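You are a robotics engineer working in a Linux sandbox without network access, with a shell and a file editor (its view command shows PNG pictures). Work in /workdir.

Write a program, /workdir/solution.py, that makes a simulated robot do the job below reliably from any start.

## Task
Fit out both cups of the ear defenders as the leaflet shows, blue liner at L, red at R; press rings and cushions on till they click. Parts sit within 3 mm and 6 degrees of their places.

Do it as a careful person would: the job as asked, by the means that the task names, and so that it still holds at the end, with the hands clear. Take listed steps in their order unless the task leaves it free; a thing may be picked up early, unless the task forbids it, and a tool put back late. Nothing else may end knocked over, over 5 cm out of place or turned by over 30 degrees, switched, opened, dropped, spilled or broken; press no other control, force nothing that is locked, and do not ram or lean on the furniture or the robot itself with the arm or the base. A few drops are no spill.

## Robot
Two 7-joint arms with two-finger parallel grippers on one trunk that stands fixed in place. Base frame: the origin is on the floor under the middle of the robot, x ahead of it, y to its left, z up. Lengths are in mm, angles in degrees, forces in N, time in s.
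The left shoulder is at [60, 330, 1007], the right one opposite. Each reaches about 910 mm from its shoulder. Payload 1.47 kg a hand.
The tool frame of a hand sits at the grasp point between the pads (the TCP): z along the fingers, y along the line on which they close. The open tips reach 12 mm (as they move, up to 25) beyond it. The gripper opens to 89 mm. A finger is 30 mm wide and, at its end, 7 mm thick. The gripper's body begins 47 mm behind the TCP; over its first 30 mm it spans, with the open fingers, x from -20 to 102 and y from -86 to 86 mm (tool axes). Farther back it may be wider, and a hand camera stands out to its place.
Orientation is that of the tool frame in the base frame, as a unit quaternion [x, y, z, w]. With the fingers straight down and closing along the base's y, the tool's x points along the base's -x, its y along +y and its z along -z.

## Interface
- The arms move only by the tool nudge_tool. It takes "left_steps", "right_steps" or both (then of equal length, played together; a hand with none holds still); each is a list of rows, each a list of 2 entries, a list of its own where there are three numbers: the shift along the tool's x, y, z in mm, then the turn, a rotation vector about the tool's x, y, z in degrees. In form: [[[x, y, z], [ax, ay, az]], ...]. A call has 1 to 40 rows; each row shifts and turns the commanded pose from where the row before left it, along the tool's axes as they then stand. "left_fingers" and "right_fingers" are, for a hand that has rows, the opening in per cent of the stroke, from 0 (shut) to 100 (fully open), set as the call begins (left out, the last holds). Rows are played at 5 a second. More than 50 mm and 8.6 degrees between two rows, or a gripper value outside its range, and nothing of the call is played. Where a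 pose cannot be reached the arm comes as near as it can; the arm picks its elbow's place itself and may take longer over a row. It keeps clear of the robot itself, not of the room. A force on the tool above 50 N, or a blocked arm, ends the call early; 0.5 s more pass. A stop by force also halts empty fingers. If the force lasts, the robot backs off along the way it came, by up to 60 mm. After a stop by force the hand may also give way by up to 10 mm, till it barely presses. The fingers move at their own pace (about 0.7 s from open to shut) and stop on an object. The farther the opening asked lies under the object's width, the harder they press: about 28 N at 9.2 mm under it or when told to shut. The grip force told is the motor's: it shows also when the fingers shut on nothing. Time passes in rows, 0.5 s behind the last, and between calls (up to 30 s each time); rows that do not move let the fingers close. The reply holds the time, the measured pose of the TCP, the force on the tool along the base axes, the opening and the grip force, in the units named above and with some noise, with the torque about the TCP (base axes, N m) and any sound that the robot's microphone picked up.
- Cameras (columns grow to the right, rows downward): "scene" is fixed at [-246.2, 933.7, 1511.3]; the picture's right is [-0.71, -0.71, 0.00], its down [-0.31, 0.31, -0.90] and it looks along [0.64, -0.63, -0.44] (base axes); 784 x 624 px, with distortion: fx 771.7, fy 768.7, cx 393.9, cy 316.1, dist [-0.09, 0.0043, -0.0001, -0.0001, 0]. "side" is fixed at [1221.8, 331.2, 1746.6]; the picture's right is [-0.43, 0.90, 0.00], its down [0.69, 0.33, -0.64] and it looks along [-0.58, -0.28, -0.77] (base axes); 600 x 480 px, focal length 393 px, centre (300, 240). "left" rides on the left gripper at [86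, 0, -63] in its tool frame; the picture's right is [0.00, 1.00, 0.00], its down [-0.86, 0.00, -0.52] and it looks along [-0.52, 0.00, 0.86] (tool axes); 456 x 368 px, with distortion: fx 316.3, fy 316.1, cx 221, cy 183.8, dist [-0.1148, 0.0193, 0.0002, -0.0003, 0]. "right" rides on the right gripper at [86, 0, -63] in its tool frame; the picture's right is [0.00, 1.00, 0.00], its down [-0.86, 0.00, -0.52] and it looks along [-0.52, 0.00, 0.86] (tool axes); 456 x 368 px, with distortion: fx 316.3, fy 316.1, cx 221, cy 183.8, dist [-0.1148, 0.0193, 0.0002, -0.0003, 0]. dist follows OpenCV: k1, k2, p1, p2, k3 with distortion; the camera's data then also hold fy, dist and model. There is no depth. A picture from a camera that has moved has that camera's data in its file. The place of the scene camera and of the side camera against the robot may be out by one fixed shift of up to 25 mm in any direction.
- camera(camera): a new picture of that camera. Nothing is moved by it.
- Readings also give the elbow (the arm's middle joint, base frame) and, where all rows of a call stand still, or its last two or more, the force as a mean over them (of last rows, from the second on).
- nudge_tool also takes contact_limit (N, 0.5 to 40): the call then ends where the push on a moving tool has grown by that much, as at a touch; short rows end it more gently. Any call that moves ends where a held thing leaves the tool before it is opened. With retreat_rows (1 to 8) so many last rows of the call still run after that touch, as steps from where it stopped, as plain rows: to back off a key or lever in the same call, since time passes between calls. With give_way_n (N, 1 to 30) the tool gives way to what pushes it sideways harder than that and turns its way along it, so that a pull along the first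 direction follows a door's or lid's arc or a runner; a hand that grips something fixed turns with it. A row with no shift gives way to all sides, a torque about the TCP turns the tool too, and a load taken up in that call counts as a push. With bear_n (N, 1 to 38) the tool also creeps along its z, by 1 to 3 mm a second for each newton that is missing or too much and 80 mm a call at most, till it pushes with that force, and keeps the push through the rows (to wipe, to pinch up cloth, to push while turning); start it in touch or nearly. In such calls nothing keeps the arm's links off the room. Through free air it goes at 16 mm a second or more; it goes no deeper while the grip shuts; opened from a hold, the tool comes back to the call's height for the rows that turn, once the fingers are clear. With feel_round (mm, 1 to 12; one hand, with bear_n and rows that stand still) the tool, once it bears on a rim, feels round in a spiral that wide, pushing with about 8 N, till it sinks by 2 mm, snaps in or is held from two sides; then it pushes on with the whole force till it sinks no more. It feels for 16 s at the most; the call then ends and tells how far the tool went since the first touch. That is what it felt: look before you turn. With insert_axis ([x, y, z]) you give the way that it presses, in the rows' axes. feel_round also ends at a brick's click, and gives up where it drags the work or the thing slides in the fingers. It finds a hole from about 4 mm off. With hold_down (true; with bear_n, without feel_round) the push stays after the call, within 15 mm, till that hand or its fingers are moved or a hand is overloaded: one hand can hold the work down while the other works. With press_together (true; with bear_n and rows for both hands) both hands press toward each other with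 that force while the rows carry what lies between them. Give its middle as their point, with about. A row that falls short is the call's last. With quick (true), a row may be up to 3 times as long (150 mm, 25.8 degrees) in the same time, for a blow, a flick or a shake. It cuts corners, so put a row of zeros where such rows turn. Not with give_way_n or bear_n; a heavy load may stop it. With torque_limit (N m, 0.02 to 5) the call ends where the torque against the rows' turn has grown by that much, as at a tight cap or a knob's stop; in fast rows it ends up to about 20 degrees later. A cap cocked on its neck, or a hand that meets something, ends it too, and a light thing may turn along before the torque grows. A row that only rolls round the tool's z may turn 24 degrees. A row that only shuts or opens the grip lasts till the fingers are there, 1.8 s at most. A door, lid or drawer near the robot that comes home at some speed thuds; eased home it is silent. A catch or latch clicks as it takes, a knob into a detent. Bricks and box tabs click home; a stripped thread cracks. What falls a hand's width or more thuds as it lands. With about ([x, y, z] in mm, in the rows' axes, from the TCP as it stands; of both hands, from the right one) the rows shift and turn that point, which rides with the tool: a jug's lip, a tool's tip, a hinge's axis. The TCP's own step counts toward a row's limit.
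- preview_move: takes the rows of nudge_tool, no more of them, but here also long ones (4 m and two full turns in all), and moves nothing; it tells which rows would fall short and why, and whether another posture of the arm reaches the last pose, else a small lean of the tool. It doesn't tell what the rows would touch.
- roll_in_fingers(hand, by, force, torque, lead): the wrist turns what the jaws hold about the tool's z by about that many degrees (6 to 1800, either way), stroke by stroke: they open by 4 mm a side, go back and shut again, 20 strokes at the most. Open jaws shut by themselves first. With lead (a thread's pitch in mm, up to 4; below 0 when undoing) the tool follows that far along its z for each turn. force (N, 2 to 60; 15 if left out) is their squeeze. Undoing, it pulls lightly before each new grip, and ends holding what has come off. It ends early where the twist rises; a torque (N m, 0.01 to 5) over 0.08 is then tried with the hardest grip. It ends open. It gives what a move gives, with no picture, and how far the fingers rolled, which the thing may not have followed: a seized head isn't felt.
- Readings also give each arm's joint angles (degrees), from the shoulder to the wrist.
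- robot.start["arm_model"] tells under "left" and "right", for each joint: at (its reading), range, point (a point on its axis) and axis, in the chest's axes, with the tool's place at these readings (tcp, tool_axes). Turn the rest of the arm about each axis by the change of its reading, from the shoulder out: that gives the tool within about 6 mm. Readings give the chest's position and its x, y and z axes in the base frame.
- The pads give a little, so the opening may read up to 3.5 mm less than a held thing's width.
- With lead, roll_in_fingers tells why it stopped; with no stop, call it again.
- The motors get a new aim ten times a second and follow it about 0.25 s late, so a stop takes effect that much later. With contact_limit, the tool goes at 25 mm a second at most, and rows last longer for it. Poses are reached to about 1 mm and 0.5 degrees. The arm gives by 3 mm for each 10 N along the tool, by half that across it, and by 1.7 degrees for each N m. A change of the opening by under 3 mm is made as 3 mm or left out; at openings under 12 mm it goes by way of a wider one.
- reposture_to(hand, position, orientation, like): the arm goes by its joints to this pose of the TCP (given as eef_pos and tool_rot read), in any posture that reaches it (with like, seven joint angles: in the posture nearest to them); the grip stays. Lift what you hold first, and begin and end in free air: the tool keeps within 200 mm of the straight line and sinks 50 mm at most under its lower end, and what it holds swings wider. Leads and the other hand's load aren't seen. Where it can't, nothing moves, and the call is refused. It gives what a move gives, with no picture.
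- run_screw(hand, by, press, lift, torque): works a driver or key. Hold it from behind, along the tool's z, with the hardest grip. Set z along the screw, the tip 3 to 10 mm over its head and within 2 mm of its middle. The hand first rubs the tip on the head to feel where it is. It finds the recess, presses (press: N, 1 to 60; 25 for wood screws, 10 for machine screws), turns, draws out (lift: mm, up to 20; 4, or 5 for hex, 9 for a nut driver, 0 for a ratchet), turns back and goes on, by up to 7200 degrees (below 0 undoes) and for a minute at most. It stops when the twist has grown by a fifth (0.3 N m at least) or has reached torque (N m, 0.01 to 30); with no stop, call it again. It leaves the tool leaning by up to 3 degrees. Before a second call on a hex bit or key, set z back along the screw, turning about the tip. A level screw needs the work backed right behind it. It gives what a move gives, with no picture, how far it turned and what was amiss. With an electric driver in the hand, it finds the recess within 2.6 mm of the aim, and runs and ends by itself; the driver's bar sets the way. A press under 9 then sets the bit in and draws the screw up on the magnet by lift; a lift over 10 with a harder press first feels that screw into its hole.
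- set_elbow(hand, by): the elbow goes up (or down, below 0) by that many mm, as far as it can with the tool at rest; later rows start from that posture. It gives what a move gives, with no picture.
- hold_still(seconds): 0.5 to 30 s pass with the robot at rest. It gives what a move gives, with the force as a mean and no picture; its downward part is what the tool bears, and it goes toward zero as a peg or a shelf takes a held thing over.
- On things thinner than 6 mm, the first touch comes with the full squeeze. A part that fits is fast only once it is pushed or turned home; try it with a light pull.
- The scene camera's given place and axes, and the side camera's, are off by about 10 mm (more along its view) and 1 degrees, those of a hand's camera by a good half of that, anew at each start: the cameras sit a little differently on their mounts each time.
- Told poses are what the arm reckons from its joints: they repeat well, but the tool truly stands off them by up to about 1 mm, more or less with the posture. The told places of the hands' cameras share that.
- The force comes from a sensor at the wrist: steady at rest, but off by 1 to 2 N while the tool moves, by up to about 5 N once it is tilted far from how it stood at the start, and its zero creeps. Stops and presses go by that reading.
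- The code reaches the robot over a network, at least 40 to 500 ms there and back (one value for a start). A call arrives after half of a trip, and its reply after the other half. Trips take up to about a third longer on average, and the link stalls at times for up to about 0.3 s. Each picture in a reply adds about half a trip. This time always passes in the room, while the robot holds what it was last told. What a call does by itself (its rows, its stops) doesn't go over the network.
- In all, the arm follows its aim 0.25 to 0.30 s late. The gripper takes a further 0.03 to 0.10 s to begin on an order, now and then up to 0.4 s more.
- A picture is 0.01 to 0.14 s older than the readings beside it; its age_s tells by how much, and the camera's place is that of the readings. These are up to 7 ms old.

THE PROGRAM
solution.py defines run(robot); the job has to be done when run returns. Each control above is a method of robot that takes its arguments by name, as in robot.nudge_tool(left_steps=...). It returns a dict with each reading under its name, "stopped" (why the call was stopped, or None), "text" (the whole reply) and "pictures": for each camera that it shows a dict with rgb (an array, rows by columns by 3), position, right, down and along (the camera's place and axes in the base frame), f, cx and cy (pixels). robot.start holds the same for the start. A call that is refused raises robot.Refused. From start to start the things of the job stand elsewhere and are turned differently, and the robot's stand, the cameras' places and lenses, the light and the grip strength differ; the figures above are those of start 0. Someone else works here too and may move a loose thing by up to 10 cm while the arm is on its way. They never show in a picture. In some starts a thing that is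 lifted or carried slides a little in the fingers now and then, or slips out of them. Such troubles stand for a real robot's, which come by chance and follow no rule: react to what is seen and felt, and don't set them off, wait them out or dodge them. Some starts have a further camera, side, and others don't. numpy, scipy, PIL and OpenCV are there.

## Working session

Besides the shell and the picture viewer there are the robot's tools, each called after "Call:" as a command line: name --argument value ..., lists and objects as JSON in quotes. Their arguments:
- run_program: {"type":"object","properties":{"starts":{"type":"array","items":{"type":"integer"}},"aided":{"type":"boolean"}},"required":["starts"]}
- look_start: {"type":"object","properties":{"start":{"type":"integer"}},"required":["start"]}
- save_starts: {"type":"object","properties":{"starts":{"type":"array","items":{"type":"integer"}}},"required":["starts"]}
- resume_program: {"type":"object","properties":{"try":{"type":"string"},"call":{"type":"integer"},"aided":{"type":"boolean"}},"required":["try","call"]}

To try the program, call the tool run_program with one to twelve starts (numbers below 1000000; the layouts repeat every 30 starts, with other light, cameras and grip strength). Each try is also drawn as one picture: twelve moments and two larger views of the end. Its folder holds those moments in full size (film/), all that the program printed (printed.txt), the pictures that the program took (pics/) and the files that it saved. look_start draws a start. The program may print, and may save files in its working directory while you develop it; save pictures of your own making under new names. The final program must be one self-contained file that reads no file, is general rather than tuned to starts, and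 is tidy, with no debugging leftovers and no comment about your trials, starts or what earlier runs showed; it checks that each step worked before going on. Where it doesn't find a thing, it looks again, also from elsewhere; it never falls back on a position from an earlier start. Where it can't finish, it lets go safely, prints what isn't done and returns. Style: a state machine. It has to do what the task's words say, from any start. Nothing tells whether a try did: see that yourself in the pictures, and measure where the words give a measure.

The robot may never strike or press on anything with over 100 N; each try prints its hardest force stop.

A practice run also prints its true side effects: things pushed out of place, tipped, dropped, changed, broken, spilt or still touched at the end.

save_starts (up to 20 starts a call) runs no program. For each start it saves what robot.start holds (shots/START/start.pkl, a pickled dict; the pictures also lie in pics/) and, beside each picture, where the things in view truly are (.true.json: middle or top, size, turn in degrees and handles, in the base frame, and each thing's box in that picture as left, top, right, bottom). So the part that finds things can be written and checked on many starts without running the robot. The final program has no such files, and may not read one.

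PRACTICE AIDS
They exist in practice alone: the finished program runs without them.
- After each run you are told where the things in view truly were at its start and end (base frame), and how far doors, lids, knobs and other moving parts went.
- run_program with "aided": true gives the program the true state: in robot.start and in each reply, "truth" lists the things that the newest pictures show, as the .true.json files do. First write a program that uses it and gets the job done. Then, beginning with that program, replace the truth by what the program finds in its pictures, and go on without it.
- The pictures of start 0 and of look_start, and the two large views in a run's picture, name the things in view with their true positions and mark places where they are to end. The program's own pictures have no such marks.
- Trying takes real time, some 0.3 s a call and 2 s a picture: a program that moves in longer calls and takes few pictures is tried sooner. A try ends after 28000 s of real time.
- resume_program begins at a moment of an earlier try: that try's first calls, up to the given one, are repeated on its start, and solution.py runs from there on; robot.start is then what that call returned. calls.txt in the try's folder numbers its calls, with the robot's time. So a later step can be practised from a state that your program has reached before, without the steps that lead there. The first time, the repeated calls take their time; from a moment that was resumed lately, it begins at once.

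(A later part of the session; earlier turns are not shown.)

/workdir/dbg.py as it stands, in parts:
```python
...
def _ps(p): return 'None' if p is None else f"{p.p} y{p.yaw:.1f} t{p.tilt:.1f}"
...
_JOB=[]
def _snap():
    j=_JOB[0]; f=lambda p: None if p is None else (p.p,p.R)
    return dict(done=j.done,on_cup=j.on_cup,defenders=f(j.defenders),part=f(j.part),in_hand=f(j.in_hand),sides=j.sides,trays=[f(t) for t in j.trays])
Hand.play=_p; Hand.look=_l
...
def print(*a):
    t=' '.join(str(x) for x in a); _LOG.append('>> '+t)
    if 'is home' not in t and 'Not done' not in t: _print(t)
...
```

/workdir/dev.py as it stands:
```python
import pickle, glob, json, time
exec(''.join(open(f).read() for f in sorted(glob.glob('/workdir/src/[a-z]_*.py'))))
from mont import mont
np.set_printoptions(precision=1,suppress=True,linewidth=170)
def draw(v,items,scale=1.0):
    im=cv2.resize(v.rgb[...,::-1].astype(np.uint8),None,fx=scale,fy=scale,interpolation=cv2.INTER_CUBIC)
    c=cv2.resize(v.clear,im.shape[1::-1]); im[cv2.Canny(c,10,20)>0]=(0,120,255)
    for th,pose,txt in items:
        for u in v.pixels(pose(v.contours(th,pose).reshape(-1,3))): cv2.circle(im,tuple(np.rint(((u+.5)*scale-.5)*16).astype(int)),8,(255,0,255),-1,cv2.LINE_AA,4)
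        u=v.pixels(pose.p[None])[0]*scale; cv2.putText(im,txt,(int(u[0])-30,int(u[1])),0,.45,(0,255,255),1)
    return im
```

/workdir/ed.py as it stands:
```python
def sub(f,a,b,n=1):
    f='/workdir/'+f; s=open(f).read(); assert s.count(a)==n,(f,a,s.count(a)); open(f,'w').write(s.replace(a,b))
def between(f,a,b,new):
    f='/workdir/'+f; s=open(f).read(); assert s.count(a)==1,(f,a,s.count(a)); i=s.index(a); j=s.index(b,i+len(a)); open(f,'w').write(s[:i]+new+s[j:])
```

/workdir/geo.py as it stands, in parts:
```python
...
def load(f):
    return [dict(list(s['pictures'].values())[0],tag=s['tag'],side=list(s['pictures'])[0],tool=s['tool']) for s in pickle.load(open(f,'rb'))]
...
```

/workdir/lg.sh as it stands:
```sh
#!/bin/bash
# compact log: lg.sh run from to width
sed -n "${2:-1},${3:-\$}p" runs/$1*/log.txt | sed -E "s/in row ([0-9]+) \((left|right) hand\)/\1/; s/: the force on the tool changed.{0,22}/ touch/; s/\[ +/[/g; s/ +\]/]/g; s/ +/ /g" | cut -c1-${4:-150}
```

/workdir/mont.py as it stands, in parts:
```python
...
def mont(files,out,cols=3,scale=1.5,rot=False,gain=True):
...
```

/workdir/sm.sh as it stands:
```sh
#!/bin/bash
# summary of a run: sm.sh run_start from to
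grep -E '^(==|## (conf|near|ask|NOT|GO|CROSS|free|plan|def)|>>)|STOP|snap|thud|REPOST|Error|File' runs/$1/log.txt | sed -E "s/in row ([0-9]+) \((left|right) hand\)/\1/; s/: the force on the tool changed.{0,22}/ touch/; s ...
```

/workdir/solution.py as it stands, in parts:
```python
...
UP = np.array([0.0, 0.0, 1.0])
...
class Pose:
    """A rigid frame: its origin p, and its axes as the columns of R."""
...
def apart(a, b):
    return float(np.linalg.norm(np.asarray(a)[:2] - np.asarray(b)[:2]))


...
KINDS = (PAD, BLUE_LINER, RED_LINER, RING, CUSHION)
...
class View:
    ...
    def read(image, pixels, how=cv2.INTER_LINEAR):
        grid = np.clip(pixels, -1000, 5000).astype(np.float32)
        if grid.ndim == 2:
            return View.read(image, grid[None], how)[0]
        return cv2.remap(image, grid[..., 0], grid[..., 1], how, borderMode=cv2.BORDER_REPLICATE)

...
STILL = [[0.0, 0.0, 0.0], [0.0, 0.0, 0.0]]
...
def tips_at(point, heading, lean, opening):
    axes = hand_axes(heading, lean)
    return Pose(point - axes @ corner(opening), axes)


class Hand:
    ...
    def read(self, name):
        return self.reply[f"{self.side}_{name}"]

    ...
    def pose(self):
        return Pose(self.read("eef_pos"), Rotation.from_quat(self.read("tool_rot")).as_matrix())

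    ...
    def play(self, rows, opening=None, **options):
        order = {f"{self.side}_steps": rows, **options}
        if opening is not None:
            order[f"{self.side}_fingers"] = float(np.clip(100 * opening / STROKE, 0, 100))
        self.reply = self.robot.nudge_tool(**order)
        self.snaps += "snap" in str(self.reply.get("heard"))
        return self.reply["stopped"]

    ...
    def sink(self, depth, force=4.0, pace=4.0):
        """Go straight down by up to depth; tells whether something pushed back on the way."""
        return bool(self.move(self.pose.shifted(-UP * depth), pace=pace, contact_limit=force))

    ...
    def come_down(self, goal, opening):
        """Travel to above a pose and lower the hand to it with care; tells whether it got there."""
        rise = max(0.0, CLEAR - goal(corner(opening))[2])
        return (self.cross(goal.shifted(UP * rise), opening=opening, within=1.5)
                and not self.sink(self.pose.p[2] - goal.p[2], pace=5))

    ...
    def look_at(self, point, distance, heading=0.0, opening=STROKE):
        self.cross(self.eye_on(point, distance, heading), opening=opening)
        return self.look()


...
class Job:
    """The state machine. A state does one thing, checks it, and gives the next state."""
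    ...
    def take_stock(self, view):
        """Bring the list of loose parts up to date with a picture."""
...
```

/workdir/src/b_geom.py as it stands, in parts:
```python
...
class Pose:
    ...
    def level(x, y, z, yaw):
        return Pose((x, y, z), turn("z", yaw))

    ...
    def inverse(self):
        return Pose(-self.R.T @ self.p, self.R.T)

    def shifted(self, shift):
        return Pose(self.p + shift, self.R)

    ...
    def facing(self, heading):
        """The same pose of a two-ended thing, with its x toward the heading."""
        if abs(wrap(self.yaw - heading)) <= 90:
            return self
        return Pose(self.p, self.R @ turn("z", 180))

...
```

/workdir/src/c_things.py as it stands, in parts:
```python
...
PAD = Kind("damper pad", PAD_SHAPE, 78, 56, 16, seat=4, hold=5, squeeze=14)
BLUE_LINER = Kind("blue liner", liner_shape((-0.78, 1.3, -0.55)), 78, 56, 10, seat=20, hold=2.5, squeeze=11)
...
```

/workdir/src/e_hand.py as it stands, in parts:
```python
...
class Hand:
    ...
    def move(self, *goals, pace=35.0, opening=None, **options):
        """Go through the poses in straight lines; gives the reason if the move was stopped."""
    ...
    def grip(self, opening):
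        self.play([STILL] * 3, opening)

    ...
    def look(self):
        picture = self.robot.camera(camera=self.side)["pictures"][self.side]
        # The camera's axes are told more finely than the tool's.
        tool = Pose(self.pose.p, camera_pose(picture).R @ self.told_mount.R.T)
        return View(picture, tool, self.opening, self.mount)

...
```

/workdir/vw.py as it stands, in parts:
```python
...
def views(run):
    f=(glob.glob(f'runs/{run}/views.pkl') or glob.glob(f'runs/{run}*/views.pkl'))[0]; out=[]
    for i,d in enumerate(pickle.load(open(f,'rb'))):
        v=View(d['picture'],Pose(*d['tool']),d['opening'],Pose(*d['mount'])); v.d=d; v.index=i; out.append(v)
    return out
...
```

Call:
run_program --starts '[37,38,39,40,41]'

```text
start 37: the program ran to its end; ended at 427 s after 251 calls; force stops 0; side effects: none; picture: runs/011_start37/film.png
truly, at the start (base frame, mm): ear defenders middle [737.0, 77.0, 768.0], turned -103.0 degrees; damper pad middle [771.0, 403.0, 762.0], turned -79.0 degrees; cup liner middle [679.0, 297.0, 759.0], turned -86.0 degrees; damper pad middle [783.0, 310.0, 762.0], turned -86.0 degrees; cup liner middle [667.0, 390.0, 759.0], turned -80.0 degrees; clamp ring middle [736.0, -147.0, 762.0], turned -87.0 degrees; ear cushion middle [630.0, -148.0, 763.0], turned -92.0 degrees; clamp ring middle [736.0, -243.0, 762.0], turned -92.0 degrees; ear cushion middle [630.0, -244.0, 763.0], turned -88.0 degrees; cushion tray middle [683.0, -196.0, 755.0], turned -90.0 degrees
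truly, at the end (base frame, mm): ear defenders middle [662.0, 34.0, 768.0], turned -83.0 degrees; damper pad middle [723.0, -25.0, 762.0], turned -83.0 degrees; cup liner middle [706.0, 106.0, 775.0], turned -83.0 degrees; damper pad middle [706.0, 107.0, 762.0], turned -82.0 degrees; cup liner middle [722.0, -25.0, 775.0], turned -82.0 degrees; clamp ring middle [707.0, 106.0, 788.0], turned -82.0 degrees; ear cushion middle [707.0, 106.0, 800.0], turned -82.0 degrees; clamp ring middle [723.0, -24.0, 788.0], turned -84.0 degrees; ear cushion middle [723.0, -24.0, 800.0], turned -83.0 degrees; cushion tray middle [683.0, -196.0, 755.0], turned -90.0 degrees; foam tray middle [725.0, 350.0, 755.0], turned -83.0 degrees
truly, parts that move: case lid turns from 0 (shut) to 170 (open) degrees: -0 at the start, -0 to -0 on the way, -0 at the end; case lid turns from 0 (shut) to 170 (open) degrees: -0 at the start, -0 to -0 on the way, -0 at the end; case lid turns from 0 (shut) to 170 (open) degrees: -0 at the start, -0 to -0 on the way, -0 at the end; case lid turns from 0 (shut) to 170 (open) degrees: -0 at the start, -0 to -0 on the way, -0 at the end; case lid turns from 0 (shut) to 170 (open) degrees: -0 at the start, -0 to -0 on the way, -0 at the end; case lid turns from 0 (shut) to 170 (open) degrees: -0 at the start, -0 to -0 on the way, -0 at the end; case lid turns from 0 (shut) to 170 (open) degrees: -0 at the start, -0 to -0 on the way, -0 at the end
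Both cups are fitted out.

start 38: the program ran to its end; ended at 216 s after 102 calls; force stops 0; side effects: none; picture: runs/011_start38/film.png
truly, at the start (base frame, mm): ear defenders middle [702.0, 16.0, 768.0], turned 73.0 degrees; damper pad middle [737.0, 327.0, 762.0], turned -90.0 degrees; cup liner middle [627.0, 241.0, 759.0], turned -97.0 degrees; damper pad middle [731.0, 234.0, 762.0], turned -97.0 degrees; cup liner middle [634.0, 335.0, 759.0], turned -91.0 degrees; clamp ring middle [701.0, -195.0, 762.0], turned -89.0 degrees; ear cushion middle [595.0, -192.0, 763.0], turned -94.0 degrees; clamp ring middle [698.0, -291.0, 762.0], turned -94.0 degrees; ear cushion middle [592.0, -288.0, 763.0], turned -90.0 degrees; foam tray middle [682.0, 284.0, 755.0], turned -94.0 degrees; cushion tray middle [646.0, -241.0, 755.0], turned -92.0 degrees; case lid middle [853.0, 292.0, 769.0], turned to -0.0 degrees (shut 0.0, open 170.0); case lid middle [854.0, 372.0, 769.0], turned to -0.0 degrees (shut 0.0, open 170.0); spare case middle [853.0, 292.0, 759.0], turned -96.0 degrees; spare case middle [854.0, 372.0, 759.0], turned -83.0 degrees; sorting tray middle [880.0, 330.0, 761.0], turned -88.0 degrees
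truly, at the end (base frame, mm): ear defenders middle [625.0, 43.0, 768.0], turned -87.0 degrees; damper pad middle [737.0, 327.0, 762.0], turned -90.0 degrees; cup liner middle [627.0, 241.0, 759.0], turned -97.0 degrees; damper pad middle [724.0, 263.0, 762.0], turned -100.0 degrees; cup liner middle [634.0, 335.0, 759.0], turned -91.0 degrees; clamp ring middle [701.0, -195.0, 762.0], turned -89.0 degrees; ear cushion middle [595.0, -192.0, 763.0], turned -94.0 degrees; clamp ring middle [698.0, -291.0, 762.0], turned -94.0 degrees; ear cushion middle [592.0, -288.0, 763.0], turned -90.0 degrees; cushion tray middle [646.0, -241.0, 755.0], turned -92.0 degrees; foam tray middle [682.0, 284.0, 755.0], turned -94.0 degrees; leaflet middle [882.0, -370.0, 883.0], turned -90.0 degrees; case lid middle [853.0, 292.0, 769.0], turned to -0.0 degrees (shut 0.0, open 170.0)
truly, parts that move: case lid turns from 0 (shut) to 170 (open) degrees: -0 at the start, -0 to -0 on the way, -0 at the end; case lid turns from 0 (shut) to 170 (open) degrees: -0 at the start, -0 to -0 on the way, -0 at the end; case lid turns from 0 (shut) to 170 (open) degrees: -0 at the start, -0 to -0 on the way, -0 at the end; case lid turns from 0 (shut) to 170 (open) degrees: -0 at the start, -0 to -0 on the way, -0 at the end; case lid turns from 0 (shut) to 170 (open) degrees: -0 at the start, -0 to -0 on the way, -0 at the end
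Stopped: 'approach' fails again and again.

start 39: the program ran to its end; ended at 434 s after 254 calls; force stops 0; side effects: none; picture: runs/011_start39/film.png
truly, at the start (base frame, mm): ear defenders middle [621.0, -88.0, 768.0], turned -99.0 degrees; damper pad middle [679.0, 219.0, 762.0], turned -82.0 degrees; cup liner middle [581.0, 118.0, 759.0], turned -89.0 degrees; damper pad middle [685.0, 125.0, 762.0], turned -89.0 degrees; cup liner middle [575.0, 212.0, 759.0], turned -83.0 degrees; clamp ring middle [647.0, -294.0, 762.0], turned -89.0 degrees; ear cushion middle [541.0, -291.0, 763.0], turned -94.0 degrees; clamp ring middle [645.0, -390.0, 762.0], turned -94.0 degrees; ear cushion middle [539.0, -387.0, 763.0], turned -90.0 degrees; foam tray middle [630.0, 169.0, 755.0], turned -86.0 degrees
truly, at the end (base frame, mm): ear defenders middle [626.0, -87.0, 768.0], turned -99.0 degrees; damper pad middle [669.0, -161.0, 762.0], turned -99.0 degrees; cup liner middle [689.0, -30.0, 775.0], turned -100.0 degrees; damper pad middle [689.0, -30.0, 762.0], turned -99.0 degrees; cup liner middle [670.0, -160.0, 775.0], turned -99.0 degrees; clamp ring middle [689.0, -30.0, 788.0], turned -99.0 degrees; ear cushion middle [689.0, -30.0, 800.0], turned -98.0 degrees; clamp ring middle [669.0, -161.0, 788.0], turned -99.0 degrees; ear cushion middle [669.0, -161.0, 800.0], turned -99.0 degrees; cushion tray middle [593.0, -340.0, 755.0], turned -92.0 degrees; foam tray middle [630.0, 169.0, 755.0], turned -86.0 degrees; case lid middle [804.0, 272.0, 769.0], turned to -0.0 degrees (shut 0.0, open 170.0); leaflet middle [832.0, -470.0, 883.0], turned -90.0 degrees; spare case middle [804.0, 272.0, 759.0], turned -83.0 degrees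; case lid middle [803.0, 192.0, 769.0], turned to -0.0 degrees (shut 0.0, open 170.0); jar lid middle [855.0, -198.0, 859.0], turned -160.0 degrees
truly, parts that move: case lid turns from 0 (shut) to 170 (open) degrees: -0 at the start, -0 to -0 on the way, -0 at the end; case lid turns from 0 (shut) to 170 (open) degrees: -0 at the start, -0 to -0 on the way, -0 at the end; case lid turns from 0 (shut) to 170 (open) degrees: -0 at the start, -0 to -0 on the way, -0 at the end; case lid turns from 0 (shut) to 170 (open) degrees: -0 at the start, -0 to -0 on the way, -0 at the end; case lid turns from 0 (shut) to 170 (open) degrees: -0 at the start, -0 to -0 on the way, -0 at the end; case lid turns from 0 (shut) to 170 (open) degrees: -0 at the start, -0 to -0 on the way, -0 at the end
Both cups are fitted out.

start 40: the program ran to its end; ended at 425 s after 251 calls; force stops 0; side effects: none; picture: runs/011_start40/film.png
truly, at the start (base frame, mm): ear defenders middle [694.0, 57.0, 768.0], turned -87.0 degrees; damper pad middle [727.0, 380.0, 762.0], turned -96.0 degrees; cup liner middle [608.0, 305.0, 759.0], turned -103.0 degrees; damper pad middle [711.0, 288.0, 762.0], turned -103.0 degrees; cup liner middle [624.0, 398.0, 759.0], turned -97.0 degrees; clamp ring middle [693.0, -161.0, 762.0], turned -89.0 degrees; ear cushion middle [588.0, -156.0, 763.0], turned -94.0 degrees; clamp ring middle [689.0, -257.0, 762.0], turned -94.0 degrees; ear cushion middle [583.0, -252.0, 763.0], turned -90.0 degrees; cushion tray middle [638.0, -206.0, 755.0], turned -92.0 degrees
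truly, at the end (base frame, mm): ear defenders middle [641.0, 34.0, 768.0], turned -83.0 degrees; damper pad middle [703.0, -25.0, 762.0], turned -83.0 degrees; cup liner middle [686.0, 105.0, 775.0], turned -83.0 degrees; damper pad middle [686.0, 106.0, 762.0], turned -83.0 degrees; cup liner middle [702.0, -25.0, 775.0], turned -83.0 degrees; clamp ring middle [687.0, 106.0, 788.0], turned -83.0 degrees; ear cushion middle [687.0, 106.0, 800.0], turned -83.0 degrees; clamp ring middle [703.0, -25.0, 788.0], turned -83.0 degrees; ear cushion middle [703.0, -25.0, 800.0], turned -84.0 degrees; foam tray middle [667.0, 343.0, 755.0], turned -100.0 degrees; cushion tray middle [638.0, -206.0, 755.0], turned -92.0 degrees; leaflet middle [882.0, -320.0, 883.0], turned -90.0 degrees; case lid middle [853.0, 342.0, 769.0], turned to -0.0 degrees (shut 0.0, open 170.0)
truly, parts that move: case lid turns from 0 (shut) to 170 (open) degrees: -0 at the start, -0 to -0 on the way, -0 at the end; case lid turns from 0 (shut) to 170 (open) degrees: -0 at the start, -0 to -0 on the way, -0 at the end; case lid turns from 0 (shut) to 170 (open) degrees: -0 at the start, -0 to -0 on the way, -0 at the end; case lid turns from 0 (shut) to 170 (open) degrees: -0 at the start, -0 to -0 on the way, -0 at the end; case lid turns from 0 (shut) to 170 (open) degrees: -0 at the start, -0 to -0 on the way, -0 at the end; case lid turns from 0 (shut) to 170 (open) degrees: -0 at the start, -0 to -0 on the way, -0 at the end; case lid turns from 0 (shut) to 170 (open) degrees: -0 at the start, -0 to -0 on the way, -0 at the end
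Both cups are fitted out.

start 41: the program ran to its end; ended at 442 s after 251 calls; force stops 0; side effects: none; picture: runs/011_start41/film.png
truly, at the start (base frame, mm): ear defenders middle [642.0, 56.0, 768.0], turned 85.0 degrees; damper pad middle [679.0, 344.0, 762.0], turned -85.0 degrees; cup liner middle [576.0, 248.0, 759.0], turned -92.0 degrees; damper pad middle [680.0, 250.0, 762.0], turned -92.0 degrees; cup liner middle [575.0, 342.0, 759.0], turned -86.0 degrees; clamp ring middle [651.0, -146.0, 762.0], turned -85.0 degrees; ear cushion middle [546.0, -151.0, 763.0], turned -90.0 degrees; clamp ring middle [656.0, -242.0, 762.0], turned -90.0 degrees; ear cushion middle [550.0, -247.0, 763.0], turned -86.0 degrees; foam tray middle [628.0, 296.0, 755.0], turned -89.0 degrees; cushion tray middle [601.0, -196.0, 755.0], turned -88.0 degrees
truly, at the end (base frame, mm): ear defenders middle [621.0, 50.0, 768.0], turned -90.0 degrees; damper pad middle [675.0, -15.0, 762.0], turned -90.0 degrees; cup liner middle [673.0, 117.0, 775.0], turned -89.0 degrees; damper pad middle [674.0, 117.0, 762.0], turned -90.0 degrees; cup liner middle [674.0, -15.0, 775.0], turned -89.0 degrees; clamp ring middle [674.0, 117.0, 788.0], turned -90.0 degrees; ear cushion middle [674.0, 117.0, 800.0], turned -89.0 degrees; clamp ring middle [675.0, -15.0, 788.0], turned -89.0 degrees; ear cushion middle [597.0, 59.0, 759.0], turned -104.0 degrees; foam tray middle [628.0, 296.0, 755.0], turned -89.0 degrees; cushion tray middle [601.0, -196.0, 755.0], turned -88.0 degrees; leaflet middle [832.0, -320.0, 883.0], turned -90.0 degrees; case lid middle [803.0, 342.0, 769.0], turned to -0.0 degrees (shut 0.0, open 170.0); spare case middle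 [803.0, 342.0, 759.0], turned -96.0 degrees; case lid middle [804.0, 422.0, 769.0], turned to -0.0 degrees (shut 0.0, open 170.0); spare case middle [804.0, 422.0, 759.0], turned -83.0 degrees
truly, parts that move: case lid turns from 0 (shut) to 170 (open) degrees: -0 at the start, -0 to -0 on the way, -0 at the end; case lid turns from 0 (shut) to 170 (open) degrees: -0 at the start, -0 to -0 on the way, -0 at the end; case lid turns from 0 (shut) to 170 (open) degrees: -0 at the start, -0 to -0 on the way, -0 at the end; case lid turns from 0 (shut) to 170 (open) degrees: -0 at the start, -0 to -0 on the way, -0 at the end; case lid turns from 0 (shut) to 170 (open) degrees: -0 at the start, -0 to -0 on the way, -0 at the end; case lid turns from 0 (shut) to 170 (open) degrees: -0 at the start, -0 to -0 on the way, -0 at the end
Stopped: there is no free place for the cushion.
```

```bash
cd /workdir; ./sm.sh 011_start38 | cut -c1-200; echo; n=$(grep -n "== 7 choose" runs/011_start41/log.txt | head -1 | cut -d: -f1); ./lg.sh 011_start41 $((n+8)) | head -40; for s in 37 39 40 41; do grep -c -E "^== . (put_down|shove|part_lost|search)" runs/011_start$s/log.txt; done
```

```text
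== 0 prepare == 0 survey == 0 find_defenders | ## defenders [689.6 20. 750.] y163.3 t0.0 {'L': 1, 'R': -1}
== 0 arrange | ## plan left lean 30 to [639.6 60. 750.] y67.3 t0.0
## near m0.66 [691. 20.5 750.] y163.2 t0.0
== 0 find_defenders | ## defenders [637.8 66. 750.] y70.3 t0.0 {'L': 1, 'R': -1}
== 0 arrange | ## plan left lean 12 to [637.8 46. 750.] y4.3 t0.0
## near m0.62 [637.9 66.2 750.] y70.2 t0.0
== 0 find_defenders | ## defenders [640.2 44.3 750.] y3.1 t0.0 {'L': 1, 'R': -1}
== 0 arrange == 0 choose_part == 0 approach == 0 approach == 0 pick == 0 shove | ## free place [720.2 254.7 754.] y-9.7 t0.0
 137 l n13 co3 [720.4 263.4 770.1] y0 l20 op0.0 g22.8 F[0 0 0] j[20 96 -31 27 27] STOP 6 touch
== 0 approach == 0 pick == 0 shove | ## free place [720.4 254.6 754.] y-9.5 t0.0
 149 l n13 co3 [720.5 263.3 769.6] y-0 l20 op0.0 g21.8 F[0 0 1] j[19 97 -29 27 26] STOP 7 touch
== 0 approach == 0 pick == 0 shove | ## free place [720.5 254.5 754.] y-9.7 t0.0
 161 l n13 co3 [720.8 263.3 770.] y-0 l20 op0.0 g22.7 F[0 0 0] j[17 97 -28 26 25] STOP 6 touch
== 0 approach == 0 pick == 0 shove | ## free place [720.7 254.6 754.] y-9.5 t0.0
 173 l n13 co3 [721.3 262.2 769.8] y-0 l20 op0.0 g23.0 F[0 0 0] j[16 97 -27 26 25] STOP 7 touch
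== 0 approach == 0 pick == 0 shove | ## free place [720.4 254.7 754.] y-9.3 t0.0
 185 l n13 co3 [721.4 263.7 769.6] y0 l20 op0.0 g21.9 F[0 0 0] j[16 97 -26 26 23] STOP 7 touch
== 0 approach == 0 pick == 0 shove | ## free place [720.6 254.6 754.] y-9.5 t0.0
 197 l n13 co3 [721.1 262.5 770.] y-0 l20 op0.0 g22.2 F[0 0 0] j[15 97 -24 25 23] STOP 7 touch
== 0 approach == 0 pick == 0 shove | ## free place [720.6 254.7 754.] y-9.3 t0.0
 210 l n13 co3 [721.2 263.3 769.9] y0 l19 op0.0 g22.4 F[0 0 0] j[14 97 -23 26 22] STOP 6 touch
>> Stopped: 'approach' fails again and again.
>> Not done: damper pad at L, damper pad at R, blue liner at L, red liner at R, clamp ring at L, clamp ring at R, cushion at 

 picture 60
## near m0.84 [548. -246.8 754.] y4.7 t0.0 d [-0.5 -0.3 0.] [0. 0. 0.1]
 414 r n3 [537.5 -247.9 786.2] y5 l20 op84.0 g0.0 F[0 0 0] j[-8 141 1 7 5] 
 417 r n9 co3 [537.8 -247.7 766.1] y5 l20 op84.0 g0.1 F[0 0 0] j[-7 140 2 4 4] 
 419 r n3 o56 [540. -247.7 760.] y5 l20 op58.1 g6.9 F[-1 0 2] j[-7 140 2 4 4] 
== 7 carry
 421 r n8 [539.3 -247.1 826.] y5 l20 op58.1 g6.2 F[0 0 0] j[-10 140 -2 15 7] 
 424 r n15 [598.5 49.8 828.9] y1 l20 op55.1 g0.1 F[0 0 0] j[-10 95 -10 36 45] STOP 14: the held thing left the tool; the commanded 
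## GO FAILED [-1.3 0.1 0.1] [0. 0. -0.2]
 picture 61
## conf None 0.08 0.11 -
== 7 part_lost
== 7 search_part
 426 r n4 [598.7 50. 850.7] y1 l20 op55.1 g0.1 F[0 0 0] j[-10 94 -10 38 44] 
 429 r n15 [472.3 -330.1 992.2] y-0 l20 op55.1 g0.0 F[0 0 0] j[-25 140 -18 48 14] 
 432 l n11 o89 [601.9 50.2 1008.1] y0 l20 op88.9 g0.0 F[0 1 0] j[35 95 -25 56 44] 
 picture 62
## stock cus[597 58] trays [600 -198] [627 296]
== 7 choose_part
== 7 approach
 436 l n8 o89 [563.1 58.8 833.2] y-0 l20 op88.9 g0.1 F[0 1 0] j[27 116 -39 31 59] 
 picture 63
## stock cus[597 59] trays [600 -198] [627 296]
== 7 pick
== 7 shove
>> Stopped: there is no free place for the cushion.
>> Not done: cushion at R
 439 l n3 [563.9 58.6 851.4] y-0 l20 op88.9 g0.0 F[0 1 0] j[31 116 -38 34 58] 
 442 l n12 [470.9 330.6 1000.7] y-0 l20 op88.9 g0.0 F[0 1 0] j[12 140 8 46 -6] 
cpu 48
0
1
0
3
```

```bash
cd /workdir; n=$(grep -n "== 0 shove" runs/011_start38/log.txt | head -1 | cut -d: -f1); ./lg.sh 011_start38 $((n-9)) $((n+8)); ./sm.sh 011_start39 | grep -B3 -A5 -E "shove|put_down|lost" | cut -c1-200; python3 - <<'E'
from vw import *
A=views('011_start38'); B=views('011_start41')
mont([v.rgb[...,::-1].astype(np.uint8) for v in (A[18],B[62],B[63])],'view/a.png',3,1)
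E
```

```text
== 0 approach
 127 l n10 o89 [700.4 234.1 826.8] y0 l20 op88.8 g0.0 F[0 0 0] j[21 100 -28 30 28] 
 picture 17
## stock dam[739 328] blu[629 242] dam[725 264] cla[702 -193] cus[595 -194] cla[698 -291] cus[592 -288] red[635 336] trays [647 -241] [684 285]
== 0 approach
 129 l n3 o89 [692.4 263.3 827.2] y0 l20 op88.8 g0.0 F[0 0 0] j[22 104 -27 28 25] 
 picture 18
## stock dam[739 328] blu[627 242] red[636 335] dam[725 263] cla[702 -193] cus[595 -194] cla[698 -291] cus[592 -288] trays [647 -241] [684 285]
== 0 pick
== 0 shove
## free place [720.2 254.7 754.] y-9.7 t0.0
 132 l n3 o0 [719.8 264. 821.1] y0 l20 op0.0 g22.5 F[0 0 0] j[22 96 -26 32 23] 
 135 l n11 co4 [720.7 264.1 778.6] y0 l20 op0.0 g22.5 F[0 0 0] j[21 96 -30 28 26] 
 137 l n13 co3 [720.4 263.4 770.1] y0 l20 op0.0 g22.8 F[0 0 0] j[20 96 -31 27 27] STOP 6 touch
 138 l n6 co10 [713.7 252.3 769.9] y0 l20 op0.0 g22.6 F[0 0 1] j[20 98 -31 27 28] 
== 0 approach
 140 l n5 [713.8 252.6 820.6] y0 l20 op0.0 g22.8 F[0 0 0] j[22 98 -27 32 25] 
 141 l n3 o89 [688. 255. 828.9] y-0 l20 op88.8 g0.1 F[0 0 0] j[22 104 -28 28 27] 
```

View /workdir/view/a.png

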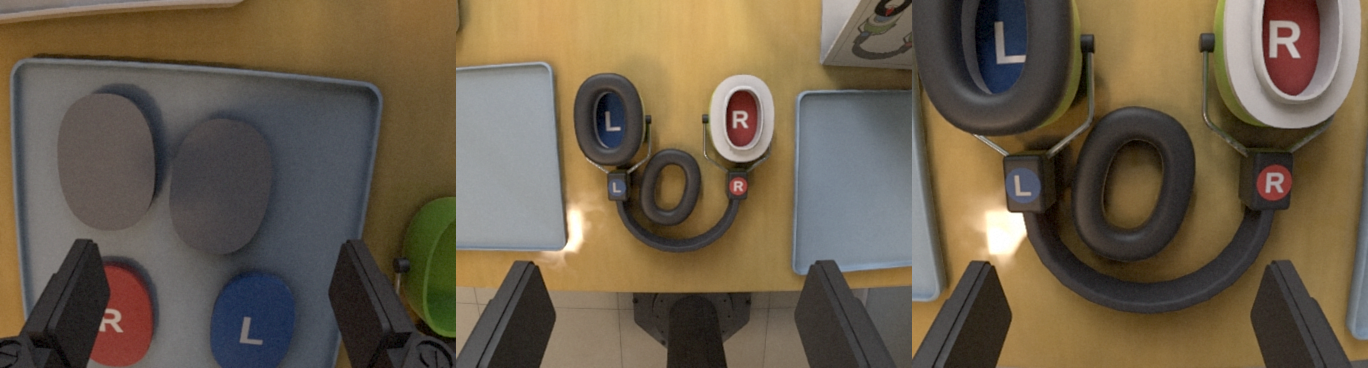

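```bash
cd /workdir; python3 - <<'E'
from ed import *
sub('dbg.py',"trays=[f(t) for t in j.trays])","trays=[f(t) for t in j.trays],loose=[(KINDS.index(k),f(p)) for k,p in j.loose])")
E
cat > res.py <<'E'
"""res.py run picture code_file_or_state : build solution.py that resumes at that picture"""
import sys,pickle,glob,os,numpy as np
run,idx,what=sys.argv[1],int(sys.argv[2]),sys.argv[3]
V=pickle.load(open(f'runs/{run}/views.pkl','rb')); d=V[idx]
call=[int(l.split()[0]) for l in open(f'runs/{run}/calls.txt') if l.split()[-1]=='camera'][-len(V):][idx]
M={v['side']:(v['told'],v['mount']) for v in V[:idx+1]}
M.update(V[0].get('mounts',{}))
S=dict(job=d['job'],M=M,side=d['side'])
src=''.join(open(f).read() for f in sorted(glob.glob('src/[a-z]_*.py')))
code=open(what).read() if os.path.exists(what) else f'def exp(job):\n    return job.{what}\n'
hook=f'''
import pickle as _pk0
_S=_pk0.loads({pickle.dumps(S)!r})
{code}
def run(robot):
    robot.start['pictures']={{s:dict(position=[0,0,0],right=[1,0,0],down=[0,1,0],along=[0,0,1]) for s in ('left','right')}}
    job=Job(robot); P=lambda t: None if t is None else Pose(*t); j=_S['job']
    for h in job.hands: h.told_mount,h.mount=map(P,_S['M'][h.side])
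    job.hand=job.hands[_S['side']=='right']
    job.done,job.on_cup,job.sides=j['done'],j['on_cup'],j['sides']
    job.defenders,job.part,job.in_hand=P(j['defenders']),P(j['part']),P(j['in_hand'])
    job.trays=[P(t) for t in j['trays']]; job.loose=[(KINDS[k],P(p)) for k,p in j.get('loose',[])]
    _JOB[:]=[job]; _J.append('exp')
    def prepare(): return exp(job)
    job.prepare=prepare
    job.run()
'''
open('solution.py','w').write(src+hook+open('dbg.py').read())
print('resume',run,'call',call)
E
cat > x2.py <<'E'
def exp(job):
    hand=job.hand
    def see():
        v=hand.look_at(job.part.p,195); job.take_stock(v)
        job.part=min((p for k,p in job.loose if k is job.kind),key=lambda p:apart(p.p,job.part.p)); print('part',_ps(job.part))
    see()
    for force,lean,d in ((2,20,(0,-12,0)),(5,20,(0,-12,0)),(10,20,(0,-10,0)),(5,20,(-10,0,0)),(5,20,(10,0,0))):
        hand.come_down(tips_at(job.part((0,0,24)),0,lean,0),0)
        hand.sink(15,force=2,pace=2)
        ax=(hand.pose.R.T@-UP).tolist()
        hand.play([STILL]*6,bear_n=force,insert_axis=ax)
        hand.play([[(hand.pose.R.T@d/6).tolist(),[0,0,0]]]*6+[STILL]*2,bear_n=force,insert_axis=ax)
        see()
E
python3 res.py 011_start38 18 x2.py
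```

```text
resume 011_start38 call 54
```

Call:
resume_program --try "011_start38" --call 54

```text
start 38: the program ran to its end; ended at 203 s after 42 calls; force stops 0; side effects: none; picture: runs/012_start38/film.png
truly, at the start (base frame, mm): ear defenders middle [702.0, 16.0, 768.0], turned 73.0 degrees; damper pad middle [737.0, 327.0, 762.0], turned -90.0 degrees; cup liner middle [627.0, 241.0, 759.0], turned -97.0 degrees; damper pad middle [731.0, 234.0, 762.0], turned -97.0 degrees; cup liner middle [634.0, 335.0, 759.0], turned -91.0 degrees; clamp ring middle [701.0, -195.0, 762.0], turned -89.0 degrees; ear cushion middle [595.0, -192.0, 763.0], turned -94.0 degrees; clamp ring middle [698.0, -291.0, 762.0], turned -94.0 degrees; ear cushion middle [592.0, -288.0, 763.0], turned -90.0 degrees; foam tray middle [682.0, 284.0, 755.0], turned -94.0 degrees; cushion tray middle [646.0, -241.0, 755.0], turned -92.0 degrees; case lid middle [853.0, 292.0, 769.0], turned to -0.0 degrees (shut 0.0, open 170.0); case lid middle [854.0, 372.0, 769.0], turned to -0.0 degrees (shut 0.0, open 170.0); spare case middle [853.0, 292.0, 759.0], turned -96.0 degrees; spare case middle [854.0, 372.0, 759.0], turned -83.0 degrees; sorting tray middle [880.0, 330.0, 761.0], turned -88.0 degrees
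truly, at the end (base frame, mm): ear defenders middle [625.0, 43.0, 768.0], turned -87.0 degrees; damper pad middle [738.0, 327.0, 762.0], turned -90.0 degrees; cup liner middle [627.0, 241.0, 759.0], turned -97.0 degrees; damper pad middle [724.0, 262.0, 762.0], turned -100.0 degrees; cup liner middle [634.0, 334.0, 759.0], turned -91.0 degrees; clamp ring middle [701.0, -195.0, 762.0], turned -89.0 degrees; ear cushion middle [595.0, -192.0, 763.0], turned -94.0 degrees; clamp ring middle [698.0, -291.0, 762.0], turned -94.0 degrees; ear cushion middle [592.0, -288.0, 763.0], turned -90.0 degrees; foam tray middle [683.0, 284.0, 755.0], turned -94.0 degrees; case lid middle [853.0, 292.0, 769.0], turned to -0.0 degrees (shut 0.0, open 170.0); spare case middle [853.0, 292.0, 759.0], turned -96.0 degrees; case lid middle [854.0, 372.0, 769.0], turned to -0.0 degrees (shut 0.0, open 170.0); spare case middle [854.0, 372.0, 759.0], turned -83.0 degrees; sorting tray middle [880.0, 330.0, 761.0], turned -88.0 degrees; case lid middle [905.0, 285.0, 769.0], turned to -0.0 degrees (shut 0.0, open 170.0)
truly, parts that move: case lid turns from 0 (shut) to 170 (open) degrees: -0 at the start, -0 to -0 on the way, -0 at the end; case lid turns from 0 (shut) to 170 (open) degrees: -0 at the start, -0 to -0 on the way, -0 at the end; case lid turns from 0 (shut) to 170 (open) degrees: -0 at the start, -0 to -0 on the way, -0 at the end; case lid turns from 0 (shut) to 170 (open) degrees: -0 at the start, -0 to -0 on the way, -0 at the end; case lid turns from 0 (shut) to 170 (open) degrees: -0 at the start, -0 to -0 on the way, -0 at the end
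part [725.2 263.4 753.9] y-9.5 t1.0
part [725.4 263.4 754.2] y-9.6 t0.6
part [725.4 263.4 753.6] y-9.5 t1.1
part [725.5 263.2 753.9] y-9.6 t0.7
part [725.7 262.9 754. ] y-9.7 t0.7
part [725.5 263.2 753.5] y-9.4 t1.1
```

```bash
cd /workdir; ./lg.sh 012 | grep -E "be[0-9]|>>|STOP"
```

```text
>> part [725.2 263.4 753.9] y-9.5 t1.0
 138 l n10 co2 [726. 263.2 769.7] y-0 l20 op0.0 g22.7 F[0 0 1] j[20 95 -31 28 27] STOP 7 touch
 140 l n6 be2 [726.1 263.2 768.7] y-0 l20 op0.0 g22.6 F[0 0 2] j[20 95 -31 28 27] 
 142 l n8 be2 [726.3 251.1 769.] y-0 l20 op0.0 g22.3 F[0 0 1] j[19 95 -31 28 28] 
>> part [725.4 263.4 754.2] y-9.6 t0.6
 153 l n10 co2 [726.2 263.7 770.1] y-0 l20 op0.0 g23.2 F[0 0 0] j[19 95 -29 27 25] STOP 6 touch
 154 l n6 be5 [726.7 263.8 767.3] y0 l20 op0.0 g21.6 F[-2 0 4] j[19 95 -29 27 26] 
 157 l n8 be5 [726.8 252.3 766.8] y0 l20 op0.0 g21.4 F[0 2 4] j[18 95 -30 27 27] 
>> part [725.4 263.4 753.6] y-9.5 t1.1
 167 l n10 co2 [726.4 262.8 769.7] y0 l20 op0.0 g22.1 F[0 0 0] j[18 95 -28 27 24] STOP 6 touch
 169 l n6 be10 [726.9 263. 765.4] y0 l20 op0.0 g22.2 F[-5 0 9] j[17 95 -28 27 25] 
 171 l n8 be10 [728.7 257.6 765.2] y0 l20 op0.0 g22.0 F[-3 5 10] j[17 94 -28 27 26] 
>> part [725.5 263.2 753.9] y-9.6 t0.7
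 181 l n10 co2 [726.3 262. 769.7] y0 l20 op0.0 g21.9 F[0 0 0] j[16 95 -26 27 24] STOP 7 touch
 183 l n6 be5 [726.1 262.1 766.9] y0 l20 op0.0 g22.2 F[-2 0 4] j[16 95 -26 26 24] 
 185 l n8 be5 [719.4 262.3 766.9] y0 l20 op0.0 g22.2 F[2 0 4] j[16 98 -27 25 25] 
>> part [725.7 262.9 754.] y-9.7 t0.7
 196 l n10 co2 [726.6 262.8 769.9] y-0 l20 op0.0 g23.2 F[0 0 0] j[16 95 -25 27 23] STOP 6 touch
 197 l n6 be5 [727.1 262.8 767.1] y-0 l20 op0.0 g22.1 F[-2 0 4] j[16 95 -25 26 23] 
 200 l n8 be5 [736.6 262.9 766.4] y-0 l20 op0.0 g21.8 F[-2 0 5] j[16 92 -25 28 22] 
>> part [725.5 263.2 753.5] y-9.4 t1.1
```

```bash
cd /workdir; cat > x2.py <<'E'
def exp(job):
    hand=job.hand
    def see(kind,at):
        v=hand.look_at(at,195); job.take_stock(v)
        p=min((p for k,p in job.loose if k is kind),key=lambda p:apart(p.p,at)).facing(0); return Pose.level(*p.p[:2],754,p.yaw)
    for kind,at,cs in ((PAD,job.part.p,(26,30,-26,'end')),(BLUE_LINER,np.array([627,241,754]),(20,28,-24,'end'))):
      part=see(kind,at)
      for c in cs:
        lean=20; tw=0
        if c=='end': w=78; x=-8; tw=-90; lean=10
        else:
            w=56*(1-(abs(c)/39)**2.4)**(1/2.4); x=c if c>0 else c-min(28,(kind.height-kind.hold-3)/math.tan(math.radians(lean)))
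        shut=w-kind.squeeze
        g=part@Pose.level(0,0,kind.hold,tw)@tips_at((x,0,0),0,lean,shut)
        ok=hand.come_down(g,w+5); hand.grip(shut); g0=hand.read('grasp_force')
        hand.move(hand.pose.shifted(UP*15),pace=8); hand.move(hand.pose.shifted([0,-4,0]),pace=8); hand.look(); g1=hand.read('grasp_force')
        hand.sink(14,3); hand.grip(w+6); 
        new=see(kind,part.p); print(kind.name[:4],c,ok,g0,g1,(part.inverse()@new).p,round(new.yaw-part.yaw)); part=new
E
python3 res.py 011_start38 18 x2.py
```

```text
resume 011_start38 call 54
```

Call:
resume_program --try "011_start38" --call 54

```text
start 38: the program ran to its end; ended at 280 s after 92 calls; force stops 0; side effects: none; picture: runs/013_start38/film.png
truly, at the start (base frame, mm): ear defenders middle [702.0, 16.0, 768.0], turned 73.0 degrees; damper pad middle [737.0, 327.0, 762.0], turned -90.0 degrees; cup liner middle [627.0, 241.0, 759.0], turned -97.0 degrees; damper pad middle [731.0, 234.0, 762.0], turned -97.0 degrees; cup liner middle [634.0, 335.0, 759.0], turned -91.0 degrees; clamp ring middle [701.0, -195.0, 762.0], turned -89.0 degrees; ear cushion middle [595.0, -192.0, 763.0], turned -94.0 degrees; clamp ring middle [698.0, -291.0, 762.0], turned -94.0 degrees; ear cushion middle [592.0, -288.0, 763.0], turned -90.0 degrees; foam tray middle [682.0, 284.0, 755.0], turned -94.0 degrees; cushion tray middle [646.0, -241.0, 755.0], turned -92.0 degrees; case lid middle [853.0, 292.0, 769.0], turned to -0.0 degrees (shut 0.0, open 170.0); case lid middle [854.0, 372.0, 769.0], turned to -0.0 degrees (shut 0.0, open 170.0); spare case middle [853.0, 292.0, 759.0], turned -96.0 degrees; spare case middle [854.0, 372.0, 759.0], turned -83.0 degrees; sorting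 tray middle [880.0, 330.0, 761.0], turned -88.0 degrees
truly, at the end (base frame, mm): ear defenders middle [625.0, 43.0, 768.0], turned -87.0 degrees; damper pad middle [738.0, 327.0, 762.0], turned -90.0 degrees; cup liner middle [636.0, 232.0, 759.0], turned -95.0 degrees; damper pad middle [731.0, 249.0, 762.0], turned -99.0 degrees; cup liner middle [634.0, 335.0, 759.0], turned -91.0 degrees; clamp ring middle [701.0, -195.0, 762.0], turned -89.0 degrees; ear cushion middle [595.0, -192.0, 763.0], turned -94.0 degrees; clamp ring middle [698.0, -291.0, 762.0], turned -94.0 degrees; ear cushion middle [592.0, -288.0, 763.0], turned -90.0 degrees; foam tray middle [682.0, 284.0, 755.0], turned -94.0 degrees; case lid middle [853.0, 292.0, 769.0], turned to -0.0 degrees (shut 0.0, open 170.0); spare case middle [853.0, 292.0, 759.0], turned -96.0 degrees; case lid middle [854.0, 372.0, 769.0], turned to -0.0 degrees (shut 0.0, open 170.0); spare case middle [854.0, 372.0, 759.0], turned -83.0 degrees; sorting tray middle [880.0, 330.0, 761.0], turned -88.0 degrees; case lid middle [905.0, 285.0, 769.0], turned to -0.0 degrees (shut 0.0, open 170.0)
truly, parts that move: case lid turns from 0 (shut) to 170 (open) degrees: -0 at the start, -0 to -0 on the way, -0 at the end; case lid turns from 0 (shut) to 170 (open) degrees: -0 at the start, -0 to -0 on the way, -0 at the end; case lid turns from 0 (shut) to 170 (open) degrees: -0 at the start, -0 to -0 on the way, -0 at the end
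damp 26 True 7.0 6.7 [ 2.6 -3.8  0. ] 0
damp 30 True 9.6 9.9 [ 3.2 -4.1  0. ] 0
damp -26 True 0.2 0.0 [2.8 0.5 0. ] 1
damp end True 2.7 3.1 [ 1.1 -4.6  0. ] -1
blue 20 True 3.8 2.5 [ 1.8 -3.2  0. ] 2
blue 28 True 3.7 3.1 [ 2.5 -3.9  0. ] 0
blue -24 True 0.8 0.0 [4.7 0.6 0. ] 1
blue end True 0.7 0.1 [ 0.9 -1.2  0. ] 0
```

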